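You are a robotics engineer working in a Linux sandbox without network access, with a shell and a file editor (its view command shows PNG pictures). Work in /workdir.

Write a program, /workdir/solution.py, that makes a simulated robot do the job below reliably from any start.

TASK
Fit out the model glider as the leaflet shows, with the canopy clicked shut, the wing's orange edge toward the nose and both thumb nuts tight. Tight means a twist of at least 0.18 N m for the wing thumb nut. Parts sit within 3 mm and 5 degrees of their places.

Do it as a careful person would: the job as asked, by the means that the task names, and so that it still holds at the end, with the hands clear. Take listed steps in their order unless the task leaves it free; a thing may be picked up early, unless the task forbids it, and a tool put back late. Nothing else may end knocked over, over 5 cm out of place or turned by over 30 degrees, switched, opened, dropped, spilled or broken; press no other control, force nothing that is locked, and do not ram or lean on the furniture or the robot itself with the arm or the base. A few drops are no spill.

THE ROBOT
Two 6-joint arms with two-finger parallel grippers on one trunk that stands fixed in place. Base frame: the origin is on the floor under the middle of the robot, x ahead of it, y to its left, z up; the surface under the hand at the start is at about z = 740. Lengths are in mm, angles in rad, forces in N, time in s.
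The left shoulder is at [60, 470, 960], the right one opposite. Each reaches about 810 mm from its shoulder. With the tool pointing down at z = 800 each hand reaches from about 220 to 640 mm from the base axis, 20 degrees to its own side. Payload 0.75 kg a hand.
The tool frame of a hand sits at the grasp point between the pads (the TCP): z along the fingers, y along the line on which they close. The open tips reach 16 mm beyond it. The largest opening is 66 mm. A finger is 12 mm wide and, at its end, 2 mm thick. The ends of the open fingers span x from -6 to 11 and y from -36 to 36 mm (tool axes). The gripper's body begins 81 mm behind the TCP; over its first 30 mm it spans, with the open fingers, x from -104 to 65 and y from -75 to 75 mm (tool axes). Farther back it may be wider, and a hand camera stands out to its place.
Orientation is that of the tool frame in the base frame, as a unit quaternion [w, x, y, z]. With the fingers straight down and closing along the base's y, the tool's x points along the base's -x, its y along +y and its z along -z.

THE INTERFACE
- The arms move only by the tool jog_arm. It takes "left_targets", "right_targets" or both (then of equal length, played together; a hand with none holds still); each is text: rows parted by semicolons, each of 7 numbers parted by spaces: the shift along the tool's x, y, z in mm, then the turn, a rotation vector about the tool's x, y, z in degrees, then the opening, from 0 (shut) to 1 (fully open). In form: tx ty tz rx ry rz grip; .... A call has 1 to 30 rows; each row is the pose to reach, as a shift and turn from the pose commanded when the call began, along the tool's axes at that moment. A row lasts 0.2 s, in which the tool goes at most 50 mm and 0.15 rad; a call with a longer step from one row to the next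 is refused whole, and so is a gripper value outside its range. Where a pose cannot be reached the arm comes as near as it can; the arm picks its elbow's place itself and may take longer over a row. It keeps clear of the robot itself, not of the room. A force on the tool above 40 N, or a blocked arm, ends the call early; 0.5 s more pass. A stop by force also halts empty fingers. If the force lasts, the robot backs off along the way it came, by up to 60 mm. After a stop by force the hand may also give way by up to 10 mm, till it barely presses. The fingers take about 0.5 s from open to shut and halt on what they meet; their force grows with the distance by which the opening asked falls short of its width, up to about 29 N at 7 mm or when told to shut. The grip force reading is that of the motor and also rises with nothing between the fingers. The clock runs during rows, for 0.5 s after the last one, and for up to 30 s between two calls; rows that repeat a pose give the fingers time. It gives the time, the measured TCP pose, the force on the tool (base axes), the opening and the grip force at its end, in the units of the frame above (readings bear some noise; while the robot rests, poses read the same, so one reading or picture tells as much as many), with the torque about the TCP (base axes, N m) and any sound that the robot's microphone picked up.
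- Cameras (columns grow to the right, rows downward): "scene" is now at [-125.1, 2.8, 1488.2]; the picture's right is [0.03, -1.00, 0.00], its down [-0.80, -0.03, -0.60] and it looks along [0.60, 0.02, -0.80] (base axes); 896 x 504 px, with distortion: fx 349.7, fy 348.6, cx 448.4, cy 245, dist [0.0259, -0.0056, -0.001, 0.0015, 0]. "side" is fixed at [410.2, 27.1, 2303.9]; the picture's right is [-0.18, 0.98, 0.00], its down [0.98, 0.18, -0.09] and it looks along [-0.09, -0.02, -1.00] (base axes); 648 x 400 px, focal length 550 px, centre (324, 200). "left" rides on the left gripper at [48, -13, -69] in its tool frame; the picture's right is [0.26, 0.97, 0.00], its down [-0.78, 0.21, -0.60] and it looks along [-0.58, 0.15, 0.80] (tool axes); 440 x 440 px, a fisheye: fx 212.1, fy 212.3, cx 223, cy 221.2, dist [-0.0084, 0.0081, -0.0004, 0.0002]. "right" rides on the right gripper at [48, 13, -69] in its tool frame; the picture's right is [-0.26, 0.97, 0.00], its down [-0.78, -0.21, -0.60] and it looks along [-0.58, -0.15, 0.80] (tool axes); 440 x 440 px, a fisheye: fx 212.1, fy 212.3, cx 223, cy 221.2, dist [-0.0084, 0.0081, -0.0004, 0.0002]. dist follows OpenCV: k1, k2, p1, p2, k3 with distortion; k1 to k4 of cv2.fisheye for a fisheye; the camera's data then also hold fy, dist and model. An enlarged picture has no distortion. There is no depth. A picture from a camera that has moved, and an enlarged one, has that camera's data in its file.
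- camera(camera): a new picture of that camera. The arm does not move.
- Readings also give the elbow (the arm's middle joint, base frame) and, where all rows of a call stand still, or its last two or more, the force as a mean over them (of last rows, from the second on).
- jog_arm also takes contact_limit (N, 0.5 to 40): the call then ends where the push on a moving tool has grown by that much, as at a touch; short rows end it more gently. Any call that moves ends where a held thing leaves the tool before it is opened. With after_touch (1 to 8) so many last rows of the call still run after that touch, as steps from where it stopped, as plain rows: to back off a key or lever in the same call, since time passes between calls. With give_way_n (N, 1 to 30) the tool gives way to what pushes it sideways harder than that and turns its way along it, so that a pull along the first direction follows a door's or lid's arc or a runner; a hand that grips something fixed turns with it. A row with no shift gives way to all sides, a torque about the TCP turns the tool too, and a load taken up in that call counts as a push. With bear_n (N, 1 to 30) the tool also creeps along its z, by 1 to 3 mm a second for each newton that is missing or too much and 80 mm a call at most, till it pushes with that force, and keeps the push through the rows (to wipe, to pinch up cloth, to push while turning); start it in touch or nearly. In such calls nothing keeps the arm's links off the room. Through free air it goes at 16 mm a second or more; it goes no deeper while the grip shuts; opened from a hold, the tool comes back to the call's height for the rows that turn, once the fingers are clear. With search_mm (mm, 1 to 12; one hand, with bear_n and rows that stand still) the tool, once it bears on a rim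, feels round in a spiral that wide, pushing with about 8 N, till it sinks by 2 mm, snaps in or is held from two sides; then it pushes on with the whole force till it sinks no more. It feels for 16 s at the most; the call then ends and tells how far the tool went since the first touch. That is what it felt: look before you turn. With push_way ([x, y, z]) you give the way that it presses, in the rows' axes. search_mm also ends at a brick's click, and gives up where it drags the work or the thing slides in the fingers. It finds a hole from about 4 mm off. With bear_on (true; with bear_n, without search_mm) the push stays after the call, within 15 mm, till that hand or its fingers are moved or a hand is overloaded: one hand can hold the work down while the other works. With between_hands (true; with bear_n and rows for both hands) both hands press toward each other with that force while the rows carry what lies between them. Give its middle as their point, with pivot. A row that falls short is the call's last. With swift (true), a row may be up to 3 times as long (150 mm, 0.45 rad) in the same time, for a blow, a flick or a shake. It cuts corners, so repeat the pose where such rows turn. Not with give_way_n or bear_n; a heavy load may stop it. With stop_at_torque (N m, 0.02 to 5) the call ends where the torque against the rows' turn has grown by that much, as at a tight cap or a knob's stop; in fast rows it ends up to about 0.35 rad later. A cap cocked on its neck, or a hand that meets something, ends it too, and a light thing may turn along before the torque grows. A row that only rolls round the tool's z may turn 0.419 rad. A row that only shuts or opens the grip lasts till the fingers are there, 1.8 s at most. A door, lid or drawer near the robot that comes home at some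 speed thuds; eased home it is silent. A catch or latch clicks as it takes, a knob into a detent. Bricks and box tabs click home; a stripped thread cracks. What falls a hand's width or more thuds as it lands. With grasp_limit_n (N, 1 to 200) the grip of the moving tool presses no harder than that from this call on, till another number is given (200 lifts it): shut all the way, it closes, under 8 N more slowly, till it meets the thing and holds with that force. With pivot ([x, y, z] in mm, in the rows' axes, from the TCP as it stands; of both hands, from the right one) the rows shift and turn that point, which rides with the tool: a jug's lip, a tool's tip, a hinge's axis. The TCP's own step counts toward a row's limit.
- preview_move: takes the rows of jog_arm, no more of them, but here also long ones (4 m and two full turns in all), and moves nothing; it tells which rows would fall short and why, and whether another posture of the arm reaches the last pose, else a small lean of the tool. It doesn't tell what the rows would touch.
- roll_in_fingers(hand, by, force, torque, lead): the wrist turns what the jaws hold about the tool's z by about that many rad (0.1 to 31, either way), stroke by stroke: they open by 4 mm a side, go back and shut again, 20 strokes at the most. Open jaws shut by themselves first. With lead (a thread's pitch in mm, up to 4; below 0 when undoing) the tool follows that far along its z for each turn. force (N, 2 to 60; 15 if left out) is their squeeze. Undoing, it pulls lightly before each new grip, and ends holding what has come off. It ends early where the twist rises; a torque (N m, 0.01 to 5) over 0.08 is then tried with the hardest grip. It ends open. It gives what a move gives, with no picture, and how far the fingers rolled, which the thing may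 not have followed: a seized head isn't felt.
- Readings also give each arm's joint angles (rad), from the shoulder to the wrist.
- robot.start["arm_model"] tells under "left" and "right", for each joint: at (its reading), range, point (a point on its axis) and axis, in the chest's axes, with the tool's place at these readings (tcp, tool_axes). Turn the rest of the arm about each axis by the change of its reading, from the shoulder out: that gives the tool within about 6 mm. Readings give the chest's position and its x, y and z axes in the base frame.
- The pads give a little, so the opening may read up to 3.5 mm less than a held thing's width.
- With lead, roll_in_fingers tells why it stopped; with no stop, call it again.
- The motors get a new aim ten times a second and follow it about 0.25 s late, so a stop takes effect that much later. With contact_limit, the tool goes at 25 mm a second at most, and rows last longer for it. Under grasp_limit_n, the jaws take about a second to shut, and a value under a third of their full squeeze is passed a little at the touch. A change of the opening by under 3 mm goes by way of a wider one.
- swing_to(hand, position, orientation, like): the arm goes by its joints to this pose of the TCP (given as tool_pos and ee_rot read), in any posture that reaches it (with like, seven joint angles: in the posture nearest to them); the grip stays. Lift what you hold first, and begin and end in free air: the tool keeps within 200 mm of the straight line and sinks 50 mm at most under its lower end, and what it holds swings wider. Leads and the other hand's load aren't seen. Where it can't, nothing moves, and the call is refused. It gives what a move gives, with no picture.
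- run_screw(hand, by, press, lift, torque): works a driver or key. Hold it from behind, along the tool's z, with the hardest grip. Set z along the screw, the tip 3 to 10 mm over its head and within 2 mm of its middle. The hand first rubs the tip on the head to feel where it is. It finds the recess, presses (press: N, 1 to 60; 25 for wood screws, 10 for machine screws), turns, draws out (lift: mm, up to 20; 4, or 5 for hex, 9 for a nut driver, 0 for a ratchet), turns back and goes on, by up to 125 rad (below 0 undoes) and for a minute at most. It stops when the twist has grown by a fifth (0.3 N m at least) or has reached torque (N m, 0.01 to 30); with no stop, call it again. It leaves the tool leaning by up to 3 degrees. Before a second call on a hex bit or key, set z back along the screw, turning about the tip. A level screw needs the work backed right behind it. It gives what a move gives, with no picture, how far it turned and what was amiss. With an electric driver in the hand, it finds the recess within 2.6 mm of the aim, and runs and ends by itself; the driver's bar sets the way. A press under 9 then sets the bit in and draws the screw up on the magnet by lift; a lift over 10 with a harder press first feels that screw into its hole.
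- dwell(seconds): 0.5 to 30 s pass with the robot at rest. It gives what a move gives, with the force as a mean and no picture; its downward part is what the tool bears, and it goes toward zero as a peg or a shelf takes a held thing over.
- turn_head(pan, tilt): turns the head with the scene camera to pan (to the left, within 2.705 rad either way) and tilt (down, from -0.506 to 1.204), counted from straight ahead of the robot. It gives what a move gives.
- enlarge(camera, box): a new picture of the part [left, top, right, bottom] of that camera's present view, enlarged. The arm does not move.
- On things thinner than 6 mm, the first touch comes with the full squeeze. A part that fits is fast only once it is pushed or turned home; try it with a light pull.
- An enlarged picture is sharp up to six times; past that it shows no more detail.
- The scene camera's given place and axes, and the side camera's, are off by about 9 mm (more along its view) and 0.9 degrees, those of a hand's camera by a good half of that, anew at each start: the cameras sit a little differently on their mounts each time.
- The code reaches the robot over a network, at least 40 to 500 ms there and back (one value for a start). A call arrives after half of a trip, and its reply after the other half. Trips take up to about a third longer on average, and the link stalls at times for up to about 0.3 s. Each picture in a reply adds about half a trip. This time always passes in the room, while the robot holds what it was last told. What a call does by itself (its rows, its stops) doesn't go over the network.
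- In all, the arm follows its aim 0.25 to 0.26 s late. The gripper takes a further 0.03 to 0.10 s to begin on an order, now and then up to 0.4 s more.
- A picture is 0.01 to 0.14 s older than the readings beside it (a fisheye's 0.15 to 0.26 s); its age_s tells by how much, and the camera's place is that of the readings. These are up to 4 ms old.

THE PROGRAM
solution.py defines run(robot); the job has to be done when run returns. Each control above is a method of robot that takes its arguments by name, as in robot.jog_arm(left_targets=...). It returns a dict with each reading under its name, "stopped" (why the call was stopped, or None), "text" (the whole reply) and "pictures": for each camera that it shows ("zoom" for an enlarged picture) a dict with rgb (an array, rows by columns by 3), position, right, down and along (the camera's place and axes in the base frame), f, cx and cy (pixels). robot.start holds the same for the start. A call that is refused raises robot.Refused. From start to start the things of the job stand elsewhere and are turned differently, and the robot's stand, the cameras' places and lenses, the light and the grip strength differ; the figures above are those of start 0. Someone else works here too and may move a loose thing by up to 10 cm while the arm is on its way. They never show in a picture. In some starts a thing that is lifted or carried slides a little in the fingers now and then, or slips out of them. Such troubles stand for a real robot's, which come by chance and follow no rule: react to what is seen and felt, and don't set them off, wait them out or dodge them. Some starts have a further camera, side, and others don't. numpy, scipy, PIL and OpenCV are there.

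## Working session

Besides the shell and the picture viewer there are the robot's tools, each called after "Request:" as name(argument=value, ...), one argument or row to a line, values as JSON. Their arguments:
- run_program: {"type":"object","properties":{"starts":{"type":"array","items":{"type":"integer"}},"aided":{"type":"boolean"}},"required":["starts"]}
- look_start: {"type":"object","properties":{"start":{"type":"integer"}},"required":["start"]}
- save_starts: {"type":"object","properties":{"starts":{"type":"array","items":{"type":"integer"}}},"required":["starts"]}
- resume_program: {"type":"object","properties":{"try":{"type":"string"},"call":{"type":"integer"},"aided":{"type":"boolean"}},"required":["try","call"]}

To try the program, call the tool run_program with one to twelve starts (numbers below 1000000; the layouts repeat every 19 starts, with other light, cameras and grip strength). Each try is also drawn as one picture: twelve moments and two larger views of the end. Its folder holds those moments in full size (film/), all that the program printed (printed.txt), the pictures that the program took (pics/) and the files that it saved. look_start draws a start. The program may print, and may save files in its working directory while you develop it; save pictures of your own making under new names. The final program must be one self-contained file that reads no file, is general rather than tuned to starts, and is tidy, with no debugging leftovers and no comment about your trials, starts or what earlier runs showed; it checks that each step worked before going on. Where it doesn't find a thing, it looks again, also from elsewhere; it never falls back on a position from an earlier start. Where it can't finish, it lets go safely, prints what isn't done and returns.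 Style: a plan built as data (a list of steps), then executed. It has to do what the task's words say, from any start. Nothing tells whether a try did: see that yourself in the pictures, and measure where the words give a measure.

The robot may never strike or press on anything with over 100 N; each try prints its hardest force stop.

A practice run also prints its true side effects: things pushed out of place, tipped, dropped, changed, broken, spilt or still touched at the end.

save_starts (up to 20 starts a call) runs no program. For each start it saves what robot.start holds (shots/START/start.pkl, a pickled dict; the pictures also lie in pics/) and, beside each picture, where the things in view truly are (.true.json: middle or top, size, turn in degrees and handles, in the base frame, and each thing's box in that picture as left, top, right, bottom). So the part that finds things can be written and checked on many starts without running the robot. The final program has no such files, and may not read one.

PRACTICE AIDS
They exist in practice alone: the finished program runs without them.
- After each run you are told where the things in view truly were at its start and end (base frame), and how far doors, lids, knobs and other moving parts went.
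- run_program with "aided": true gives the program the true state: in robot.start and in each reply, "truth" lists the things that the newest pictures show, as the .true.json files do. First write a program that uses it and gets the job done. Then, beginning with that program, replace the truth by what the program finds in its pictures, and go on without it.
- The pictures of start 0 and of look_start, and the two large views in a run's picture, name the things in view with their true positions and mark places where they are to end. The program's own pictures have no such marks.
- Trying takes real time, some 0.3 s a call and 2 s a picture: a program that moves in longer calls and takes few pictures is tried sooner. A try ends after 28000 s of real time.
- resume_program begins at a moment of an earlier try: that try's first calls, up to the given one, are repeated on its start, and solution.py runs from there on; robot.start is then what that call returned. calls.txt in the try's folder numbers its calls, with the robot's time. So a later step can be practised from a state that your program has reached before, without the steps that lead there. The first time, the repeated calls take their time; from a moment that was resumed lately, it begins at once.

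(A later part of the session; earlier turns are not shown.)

```bash
cd /workdir && cat dev/harness.py dev/wrap.py dev/e9.py dev/build.py dev/ld.py dev/lg.sh dev/mock.py
```

```text
import os, pickle, time, json, glob, sys, traceback
np.set_printoptions(precision=2,suppress=True,linewidth=250)
START=int(os.path.basename(os.getcwd()).split('start')[-1].split('_')[0]) if 'start' in os.path.basename(os.getcwd()) else 0
LOG=None; ROB=None
def log(*a):
    global LOG
    if LOG is None: LOG=open('log.txt','a',buffering=1)
    print('[%d %.0f]'%(ROB.n,ROB.t) if ROB else '',*[round(x,2) if isinstance(x,float) else x for x in a],file=LOG)
class Rec:
    def __init__(s,robot,n=0):
        global ROB
        s.r=robot; s.start=robot.start; s.Refused=robot.Refused; s.n=n; s.t=0; s.calls=[]; ROB=s; s.wall=0
    def __getattr__(s,n):
        f=getattr(s.r,n)
        def g(**k):
            t=time.time(); s.n+=1; r=f(**k); s.wall+=time.time()-t; s.t=r.get('t',s.t); s.calls.append((s.n,n,k,{a:b for a,b in r.items() if a!='pictures'}))
            if r['stopped']: log('STOPPED',n,r['stopped'])
            for line in r['text'].split('\n'):
                if n not in('camera','enlarge') and not line.startswith(('t:','left','right','chest','head','stop')): log('TEXT',line[:400])
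            return r
        return g
    def save(s): pickle.dump(s.calls,open('calls.pkl','wb'))
def draw(view,counted,bodies,scale=1,most=500):
    im=cv2.resize(view.rgb[...,::-1],None,fx=scale,fy=scale,interpolation=cv2.INTER_CUBIC)
    for b in counted:
        e=Edges(view,b,bodies,most)
        if not len(e.uv): continue
        t=e.matches()
        for u,tt in zip(e.uv,t):
            x,y=((u+.5)*scale).astype(int); im[y:y+1+(scale>1),x:x+1+(scale>1)]=(0,255,0) if tt>.3 else (255,0,255)
    return im
def tw(A,B):
    d=twist_between(A,B); return np.r_[d[:3],d[3:]/DEG].round(2)
def _vget(s): d=dict(s.__dict__); d.pop('signal',None); d['rgb']=cv2.imencode('.png',d['rgb'])[1]; return d
def _vset(s,d): s.__dict__.update(d); s.rgb=cv2.imdecode(s.rgb,1); s.signal=cv2.GaussianBlur(s.rgb.astype(np.float32) @ CHANNELS.T, (0, 0), 0.6)
View.__getstate__=_vget; View.__setstate__=_vset
class P(pickle.Pickler):
    def persistent_id(s,o):
        if isinstance(o,Rec): return 'robot'
        if isinstance(o,Kind): return 'kind:'+[k for k,v in KINDS.items() if v is o][0]
        if isinstance(o,Shape):
            for k,v in KINDS.items():
                if v.shape is o: return 'shape:'+k
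            for k in('TABLE','BOARD','FUSELAGE'):
                if globals()[k] is o: return 'g:'+k
        if isinstance(o,type) and globals().get(o.__name__) is o and o.__module__==World.__module__: return 'g:'+o.__name__
class U(pickle.Unpickler):
    def persistent_load(s,i):
        if i=='robot': return ROB
        a,b=i.split(':'); return globals()[b] if a=='g' else KINDS[b] if a=='kind' else KINDS[b].shape
def dump(o,f): P(open(f,'wb')).dump(o)
def undump(f): return U(open(f,'rb')).load()
NAMES={'nose ballast':'ballast','model battery':'battery','flight logger':'logger','canopy':'canopy','wing thumb nut':'nut','wingtip sensor':'sensor'}
def true_things(K): return json.load(open(glob.glob(f'/workdir/shots/{K%19}/pics/*scene.true.json')[0]))['things']
def true_board(K): return np.array([x for x in true_things(K) if 'board' in x['name']][0]['centre'][:2]+[752.])
def true_parts(K):
    th=json.load(open(glob.glob(f'/workdir/shots/{K%19}/pics/*scene.true.json')[0]))['things']; B=[x for x in th if 'board' in x['name']][0]['centre']; out=[]
    for t in th:
        if t['name'] in NAMES:
            p=Part(NAMES[t['name']]); p.T=shift(np.array(t['centre'])-[B[0],B[1],752])@turn(Z,(t['yaw']+(30 if p.name=='sensor' else 90))*DEG)@shift(-p.kind.centre); p.tilt=t['tilt']; out.append(p)
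    return out

import functools
def ck(o,name):
    os.makedirs('ck',exist_ok=True); dump(o,'ck/%s%04d.pkl'%(name,ROB.n if ROB else 0))
def jpg(name,im): os.makedirs('ck',exist_ok=True); cv2.imwrite('ck/%04d_%s.jpg'%(ROB.n,name),im,[cv2.IMWRITE_JPEG_QUALITY,88])
def r1(v): return '['+' '.join('%.1f'%x for x in np.ravel(v)).replace('-0.0','0').replace('.0','')+']'
def r2(v): return '['+' '.join('%.2f'%x for x in np.ravel(v)).replace('0.','.')+']'
LASTZOOM=[None]
_zoom=World.zoom
def zoom(world,*a,**k): LASTZOOM[0]=_zoom(world,*a,**k); return LASTZOOM[0]
World.zoom=zoom
_look=World.look
def look(world,hand,view=None,**k):
    view=view or world.snap(hand); ck((world,hand.side,view),'look')
    T0=hand.pose(); H0=hand.hold
    view=_look(world,hand,view,**k)
    log('see',hand.side[0],'d',r1(tw(T0,hand.pose())),'fus',r1(tw(shift(10,0,0),world.fuselage.T)[[0,1,5]]),'sup',world.seen and float(world.seen),
        *(['hold',r1(tw(hand.pose()@H0,hand.held_pose())),hand.hold_support] if hand.holding else []))
    bodies=[world.table]+world.standing()+view.masks[:2]+([hand.holding] if hand.holding else []); counted=[b for b in bodies[1:] if not b.mask]
    im=draw(view,counted,bodies,2)
    if hand.holding: im=np.hstack([im,cv2.resize(draw(LASTZOOM[0],counted,bodies,2),im.shape[1::-1])])
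    jpg('look',im)
    return view
World.look=look
def fx(hand): return r1(hand.force)
def wrap_log(owner,name,fmt,pre=None):
    f=getattr(owner,name) if isinstance(owner,type) else globals()[name]
    def g(*a,**k):
        if pre: pre(*a,**k)
        t=time.process_time(); r=f(*a,**k); dt=time.process_time()-t; m=fmt(r,*a,**k)
        if m is not None: log(name,*m,*(['%.0fs'%dt] if dt>4 else []))
        return r
    setattr(owner,name,g) if isinstance(owner,type) else globals().__setitem__(name,g)
def lie(p): return None if p.T is None else r1(p.middle())+' up'+r2(p.T[2,:3])
def shot(world,part,view,tag):
    if part.T is not None and view is not None: jpg(tag+'_'+part.name,draw(view,[part],world.scenery(view,part),2))
wrap_log(None,'recognise',lambda r,w,p,v,pl:(shot(w,p,v,'rec'),(p.name,r1(pl),float(r),lie(p)))[1],lambda w,p,v,pl:ck((w,p,v,pl),'rec_'+p.name))
wrap_log(None,'confirm',lambda r,w,h,p:(shot(w,p,LASTZOOM[0],'con'),ck((w,p,LASTZOOM[0]),'con'),(p.name,r,lie(p),p.T is not None and w.support(p,LASTZOOM[0])))[2])
wrap_log(None,'plan_route',lambda r,w,p,g:(p.name,None) if r is None else (p.name,float(r.cost),r.hand.side,'z',r2(r.pick[:3,2]),'w',r.grasp.width,'stage',None if r.staging is None else r1(r.staging[:3,3])))
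wrap_log(None,'pick_up',lambda r,w,p,ro:(p.name,r,'gap',ro.hand.gap,fx(ro.hand)))
wrap_log(None,'set_down',lambda r,w,h,*a:(h.side,))
wrap_log(None,'press_on',lambda r,*a:(r.side,r1(r.pose()[:3,3]),'z',r2(r.pose()[:3,2]),fx(r)))
def _ms(r,w,h,p):
    home=p.T; p.T=r.T; shot(w,p,LASTZOOM[0],'seat'); p.T=home; ck((w,p,LASTZOOM[0]),'seat')
    return (p.name,'sup %.2f out %.1f beside %.1f turned %.1f'%r[:4])
wrap_log(None,'measure_seating',_ms)
def ms(m): return (r1(m.offset()),'rot',r1(tw(m.target(m.out()),m.hand.pose())[3:]),'F',fx(m.hand))
for n in('look','line_up','feel_for_mouth','push_home','back_off'): wrap_log(Mating,n,lambda r,m,*a:ms(m))
wrap_log(Hand,'push',lambda r,h,way,d,**k:(h.side[0],float(d),r1(h.pose()[:3,3]),fx(h)))
wrap_log(Hand,'creep',lambda r,h,T,*a,**k:(h.side[0],r1(tw(T,h.pose())),fx(h)) if r else None)
wrap_log(Hand,'grip',lambda r,h,o,**k:(float(o),h.gap,r1(h.pose()[:3,3])))
def report(world):
    for t in true_parts(START):
        ps=[p for p in world.parts if p.name==t.name and p.T is not None]
        p=min(ps,key=lambda p:np.linalg.norm(p.middle()-t.middle())) if ps else None
        log('FOUND',t.name,'tilt',t.tilt,*(('MISSING',) if p is None else (r1(p.middle()-t.middle()),'tilt',round(angle_between(p.T[:3,2],Z)/DEG))))
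def cheat(world):
    for t in true_parts(START):
        p=[p for p in world.parts if p.name==t.name and p.T is None][0]; p.T=t.T
        if t.tilt>45: p.T=p.kind.resting(-Z if t.tilt>150 else Y if p.name=='sensor' else X,0.4,*t.middle()[:2],0 if (np.abs(t.middle()[:2])<BOARD_HALF).all() else -12)
    for p in world.parts:
        if p.T is None: p.T=HOLDERS[p.name]
        p.holder=None
def run_steps(robot,steps):
    robot=Rec(robot); t0=time.time()
    try:
        world=World(robot)
        for title,skill,args in steps:
            for attempt in range(3):
                log('=====',title,attempt); ck((world,title),'step')
                try:
                    if attempt: recover(world)
                    skill(world,*args); break
                except (Trouble,robot.Refused) as e: log('TROUBLE',repr(e))
                except Exception: log(traceback.format_exc()); print(traceback.format_exc()[-400:])
            else:
                log('GAVE UP',title); print('gave up',title); recover(world)
            if skill is find_parts: report(world)
            robot.save()
        for h in world.hands.values(): park(world,h)
    except Exception: log(traceback.format_exc()); print(traceback.format_exc()[-600:])
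    finally: robot.save(); log('wall',time.time()-t0,robot.wall,time.process_time())
def twist_z(hand): return float(hand.torque@hand.as_read(Z))
def st(tag,hand,*more): log(tag,'tz %.3f'%twist_z(hand),'T',r2(hand.torque),'F',fx(hand),'roll %.3f'%hand.roll_angle(),'p',r1(hand.pose()[:3,3]),'gap',hand.gap,*more)
def tighten_x(world,seat,mode):
    nut=occupant(world,seat)
    if nut is None:
        nut=min([p for p in world.parts if p.name=='nut' and not p.seat],key=lambda p:np.linalg.norm((p.last_seen if p.T is None else p.middle())[:2]-world.seat_pose(seat)[:2,3])); nut.T,nut.seat=world.seat_pose(seat),seat
    hand,grips=plan_strokes(world,nut); make_way_for(world,hand)
    log('strokes',hand.side,len(grips),'lean',angle_between(grips[0][:3,2],-Z)/DEG)
    out=5.0
    travel(world,hand,world.seat_pose(seat,22)@grips[0],opening=NUT_OPENING,rest=1)
    total=0
    for k in range(16):
        seen=measure_seating(world,hand,nut); out=np.clip(seen.out,0,8) if seen.support>.3 else out
        hand.go(world.seat_pose(seat,out+1)@grips[0],step=7,rest=1)
        if k==0: world.look(hand)
        start=world.seat_pose(seat,out)@grips[0]
        hand.settle(start,unit(start[:3,1]),0.9,4)
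        if mode=='rif':
            st('before',hand); r=hand.call('roll_in_fingers',hand=hand.side,by=6.3,lead=1.0,torque=0.25,force=20); hand.opening=hand.gap; st('RIF',hand); hand.grip(NUT_OPENING); world.disturb()
            hand.go(world.seat_pose(seat,out+1)@pose(hand.pose()[:3,:3],(0,0,10)),step=7) if 0 else None
            travel(world,hand,world.seat_pose(seat,22)@grips[0],opening=NUT_OPENING,rest=1)
            if r and 'twist' in r+str(ROB.calls[-3][3]['text']): break
            if r or k>5: break
            continue
        hand.grip(0); st('gripped',hand)
        if hand.gap<15: raise Trouble('missed')
        path=hand.calibration.joints(world.seat_pose(seat,out)@grips); path=path+hand.joints-path[0]; stopped=None
        parts=np.array_split(path[1:],3 if len(path)>20 else 2); R0=hand.pose()
        for some in parts:
            R0=hand.pose(); stopped=hand.follow(some,step=7,free=False,stop_at_torque=0.1); total+=-twist_between(R0,hand.pose())[5]; st('turned',hand,'total %.2f'%total)
            if stopped: break
        if stopped:
            for j in range(30 if mode=='strip' else 16):
                i=np.abs(path-hand.joints).max(1).argmin()
                if i>=len(path)-1 and j>3: break
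                c=apply(hand.calibration.base(),(0,0,0)); axis=hand.as_read(Z); centre=hand.aim[:3,3]+hand.as_read(world.seat_pose(seat,10+out)[:3,3]-(hand.pose()@inverse(TIP))[:3,3])
                s=hand.command([shift(centre)@turn(axis,-0.05)@shift(-centre)@hand.aim],rest=2); st('step',hand,s)
                if s or abs(twist_z(hand))>(0.9 if mode=='strip' else 0.33): break
            done=abs(twist_z(hand))>0.25
            world.disturb(); world.look(hand); hand.relax(); st('relaxed',hand)
        hand.grip(NUT_OPENING); st('opened',hand); world.disturb()
        if stopped and done: break
        i=np.abs(path-hand.joints).max(1).argmin()
        hand.follow(hand.calibration.joints(world.seat_pose(seat,out+2)@grips[:i+1][::-1]),step=7,rest=1)
    hand.go(raised(hand.pose(),30),step=10); hand.grip(66); measure_seating(world,hand,nut)
def S(seat): return (seat.name,fit_to_seat,(seat,))
def T(seat,mode): return ('tighten '+mode,tighten_x,(seat,mode))
KIT=[('kit',find_kit,()),('cheat',cheat,())]; FIND=[('kit',find_kit,()),('parts',find_parts,())]
BL=[S(s) for s in BLOCK_SEATS]+[S(CANOPY_SEAT)]; N0,N1=NUT_SEATS
ORDER={0:FIND+BL,4:FIND+BL,6:FIND+BL,12:FIND+BL,
  8:KIT+[S(CANOPY_SEAT),S(NOSE_SEAT),S(TAILPLANE_SEAT),S(FIN_SEAT)],
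  9:KIT+[S(CANOPY_SEAT),S(NOSE_SEAT),S(TAILPLANE_SEAT),S(FIN_SEAT)],
  19:KIT+[S(WING_SEAT),S(N0),T(N0,'rif'),S(N1),T(N1,'own')],
  7:KIT+[S(WING_SEAT),S(N0),T(N0,'own'),S(N1),T(N1,'strip')],
  1:KIT+[S(WING_SEAT),S(N0),T(N0,'own'),S(SENSOR_SEATS[0])],
  14:KIT+[S(WING_SEAT),S(N0),T(N0,'own')],
  3:KIT+[S(WING_SEAT)]+[S(s) for s in SENSOR_SEATS],
  11:KIT+[S(WING_SEAT)]+[S(s) for s in SENSOR_SEATS]}
if os.getcwd().startswith('/tmp'): ORDER={7:KIT+[T(N0,'own')],14:KIT+[T(N0,'rif')]}
def run(robot): run_steps(robot,ORDER[START])
import glob,sys
text='\n\n'.join(open(f).read().rstrip('\n')+'\n' for f in sorted(glob.glob('/workdir/src/*.py')))
for f in sys.argv[1:]: text+='\n\n'+open(f).read()
open('/workdir/solution.py','w').write(text)
# offline: src + harness in one namespace
import sys,glob,os
sys.path.insert(0,'/workdir/dev')
for f in sorted(glob.glob('/workdir/src/*.py'))+['/workdir/dev/harness.py']: exec(compile(open(f).read(),f,'exec'))
from mont import mont
def log(*a): print(*[round(x,2) if isinstance(x,float) else x for x in a])
def pic(f):
    d=json.load(open(f[:-4]+'.json')); d['rgb']=cv2.imread(f)[...,::-1].copy(); return d
#!/bin/bash
grep -v -E "TEXT stop" /workdir/runs/$1/log.txt | sed -E 's/ +/ /g; s/; the commanded pose is now the measured one/; CMD=M/; s/jog_arm stopped in //; s/ \(the readings are from after the stop\)//; s/np.float64//g'
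# dry run: ideal arm, flat rendered pictures, no contact
import sys,os,pickle; sys.path.insert(0,'/workdir'); K=int(sys.argv[1]); os.makedirs(f'/tmp/mock_start{K}',exist_ok=True); os.chdir(f'/tmp/mock_start{K}'); os.system('rm -rf log.txt ck')
from solution import *
import solution
class Mock:
    class Refused(Exception): pass
    def __init__(s):
        s.start=pickle.load(open(f'/workdir/shots/{K%19}/start.pkl','rb')); s.t=0; s.h={k:Hand(s,k,[]) for k in('left','right')}
        s.aim={k:h.aim for k,h in s.h.items()}; s.gap=dict(left=66.,right=66.); s.mount={k:inverse(h.read_pose)@View(s.start['pictures'][k]).given for k,h in s.h.items()}
        s.base=shift(-true_board(K)); s.parts=true_parts(K)+[Part(k,T) for k,T in HOLDERS.items()]; s.held={}; s.fus=Body(FUSELAGE,shift(10,0,0))
        for p in s.parts:
            if getattr(p,'tilt',0)>45: p.T=p.kind.resting(-Z if p.tilt>150 else Y if p.name=='sensor' else X,0.4,*p.middle()[:2],0 if (np.abs(p.middle()[:2])<BOARD_HALF).all() else -12)
        if os.environ.get('NUT'): [p for p in s.parts if p.name=='nut'][0].T=s.fus.T@NUT_SEATS[0].T@shift(0,0,5); [p for p in s.parts if p.name=='wing'][0].T=s.fus.T@WING_SEAT.T; s.k=0
    def T(s,k): return forward(k,backward(k,s.aim[k])+SAG)[0]
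    def H(s,k): return s.base@s.T(k)@TIP
    def reply(s):
        r=dict(stopped=None,heard='snap',text='t: 0',t=s.t,pictures={})
        for k in s.h: T=s.T(k); r.update({k+'_tool_pos':T[:3,3],k+'_ee_rot':np.roll(Rotation.from_matrix(T[:3,:3]).as_quat(),1),k+'_joint angles':np.insert(backward(k,T),2,0),k+'_finger_gap':s.gap[k],k+'_wrist_force':[0,0,0],k+'_wrist_torque':[0,0,0]})
        if getattr(s,'k',0)>4: r.update(left_wrist_torque=[0,0,.3],right_wrist_torque=[0,0,.3])
        return r
    def jog_arm(s,**k):
        for h in s.h:
            if h+'_targets' in k:
                rows=np.array([r.split() for r in k[h+'_targets'].split(';')],float); assert len(rows)<=30
                D=[np.eye(4)]+[screw(np.r_[r[:3],r[3:6]*DEG]) for r in rows]
                for a,b in zip(D,D[1:]): d=twist_between(a,b); assert np.linalg.norm(d[:3])<=50 and np.linalg.norm(d[3:5])<=.15 and np.linalg.norm(d[3:])<=.419,d
                want=rows[-1,6]*66; width=0
                if h in s.held and want>s.gap[h]: del s.held[h]
                if h not in s.held and want<1 and s.gap[h]>5:
                    for p in s.parts+[s.fus]:
                        ys=[y for y in np.arange(-33,33,.5) if p.shape.depth_inside(apply(inverse(p.T)@s.H(h),[(0,y,-1.0)]),0.01)>0]
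                        if ys: s.held[h]=([(q,inverse(s.H(h))@q.T) for q in ([p] if p is not s.fus else [])],np.ptp(ys)); break
                s.aim[h]=s.aim[h]@D[-1]; s.gap[h]=s.held[h][1] if h in s.held else want; s.t+=.2*len(rows)+.7
                if h in s.held:
                    for q,D in s.held[h][0]: q.T=s.H(h)@D
        r=s.reply()
        if 'stop_at_torque' in k:
            s.k+=1
            if s.k>4: r['stopped']='torque'; r.update(left_wrist_torque=[0,0,.3],right_wrist_torque=[0,0,.3])
        return r
    def render(s,p):
        v=View(p); v.T=s.base@v.given; g=np.mgrid[0:440,0:440][::-1].reshape(2,-1).T
        bodies=[Body(TABLE,np.eye(4)),Body(BOARD,np.eye(4)),s.fus]+s.parts+[Body(finger_pair(s.gap[k],FINGER,*KNUCKLE),s.H(k)) for k in s.h]
        h=cast(v.T[:3,3],v.rays(g),bodies); c=np.where(np.isnan(h.colour),np.where(h.body[:,None]<0,90,120),h.colour)*(0.75+0.25*(h.normal@unit(np.array([-.3,.2,1]))))[:,None]
        p['rgb']=cv2.GaussianBlur(c.reshape(440,440,3).astype(np.float32),(0,0),.8).clip(0,255).astype(np.uint8); return p
    def pic(s,camera):
        p=dict(s.start['pictures'][camera])
        if camera in s.h: T=s.T(camera)@s.mount[camera]; p.update(position=T[:3,3],right=T[:3,0],down=T[:3,1],along=T[:3,2])
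        return p
    def camera(s,camera): p=s.pic(camera); return dict(stopped=None,text='',pictures={camera:s.render(p) if camera in s.h else p})
    def enlarge(s,camera,box):
        p=s.pic(camera)
        if camera in s.h:
            v=View(p); v.T=np.eye(4); r=v.rays(np.array(box).reshape(2,2)); r=r[:,:2]/r[:,2:]; f=440/np.ptp(r,axis=0).max(); c=220-f*r.mean(0)
            p={k:p[k] for k in('rgb','position','right','down','along')}; p.update(f=f,cx=c[0],cy=c[1]); p=s.render(p)
        return dict(stopped=None,text='',pictures={'zoom':p})
    def __getattr__(s,n): return lambda **k:s.reply()
run(Mock())
```

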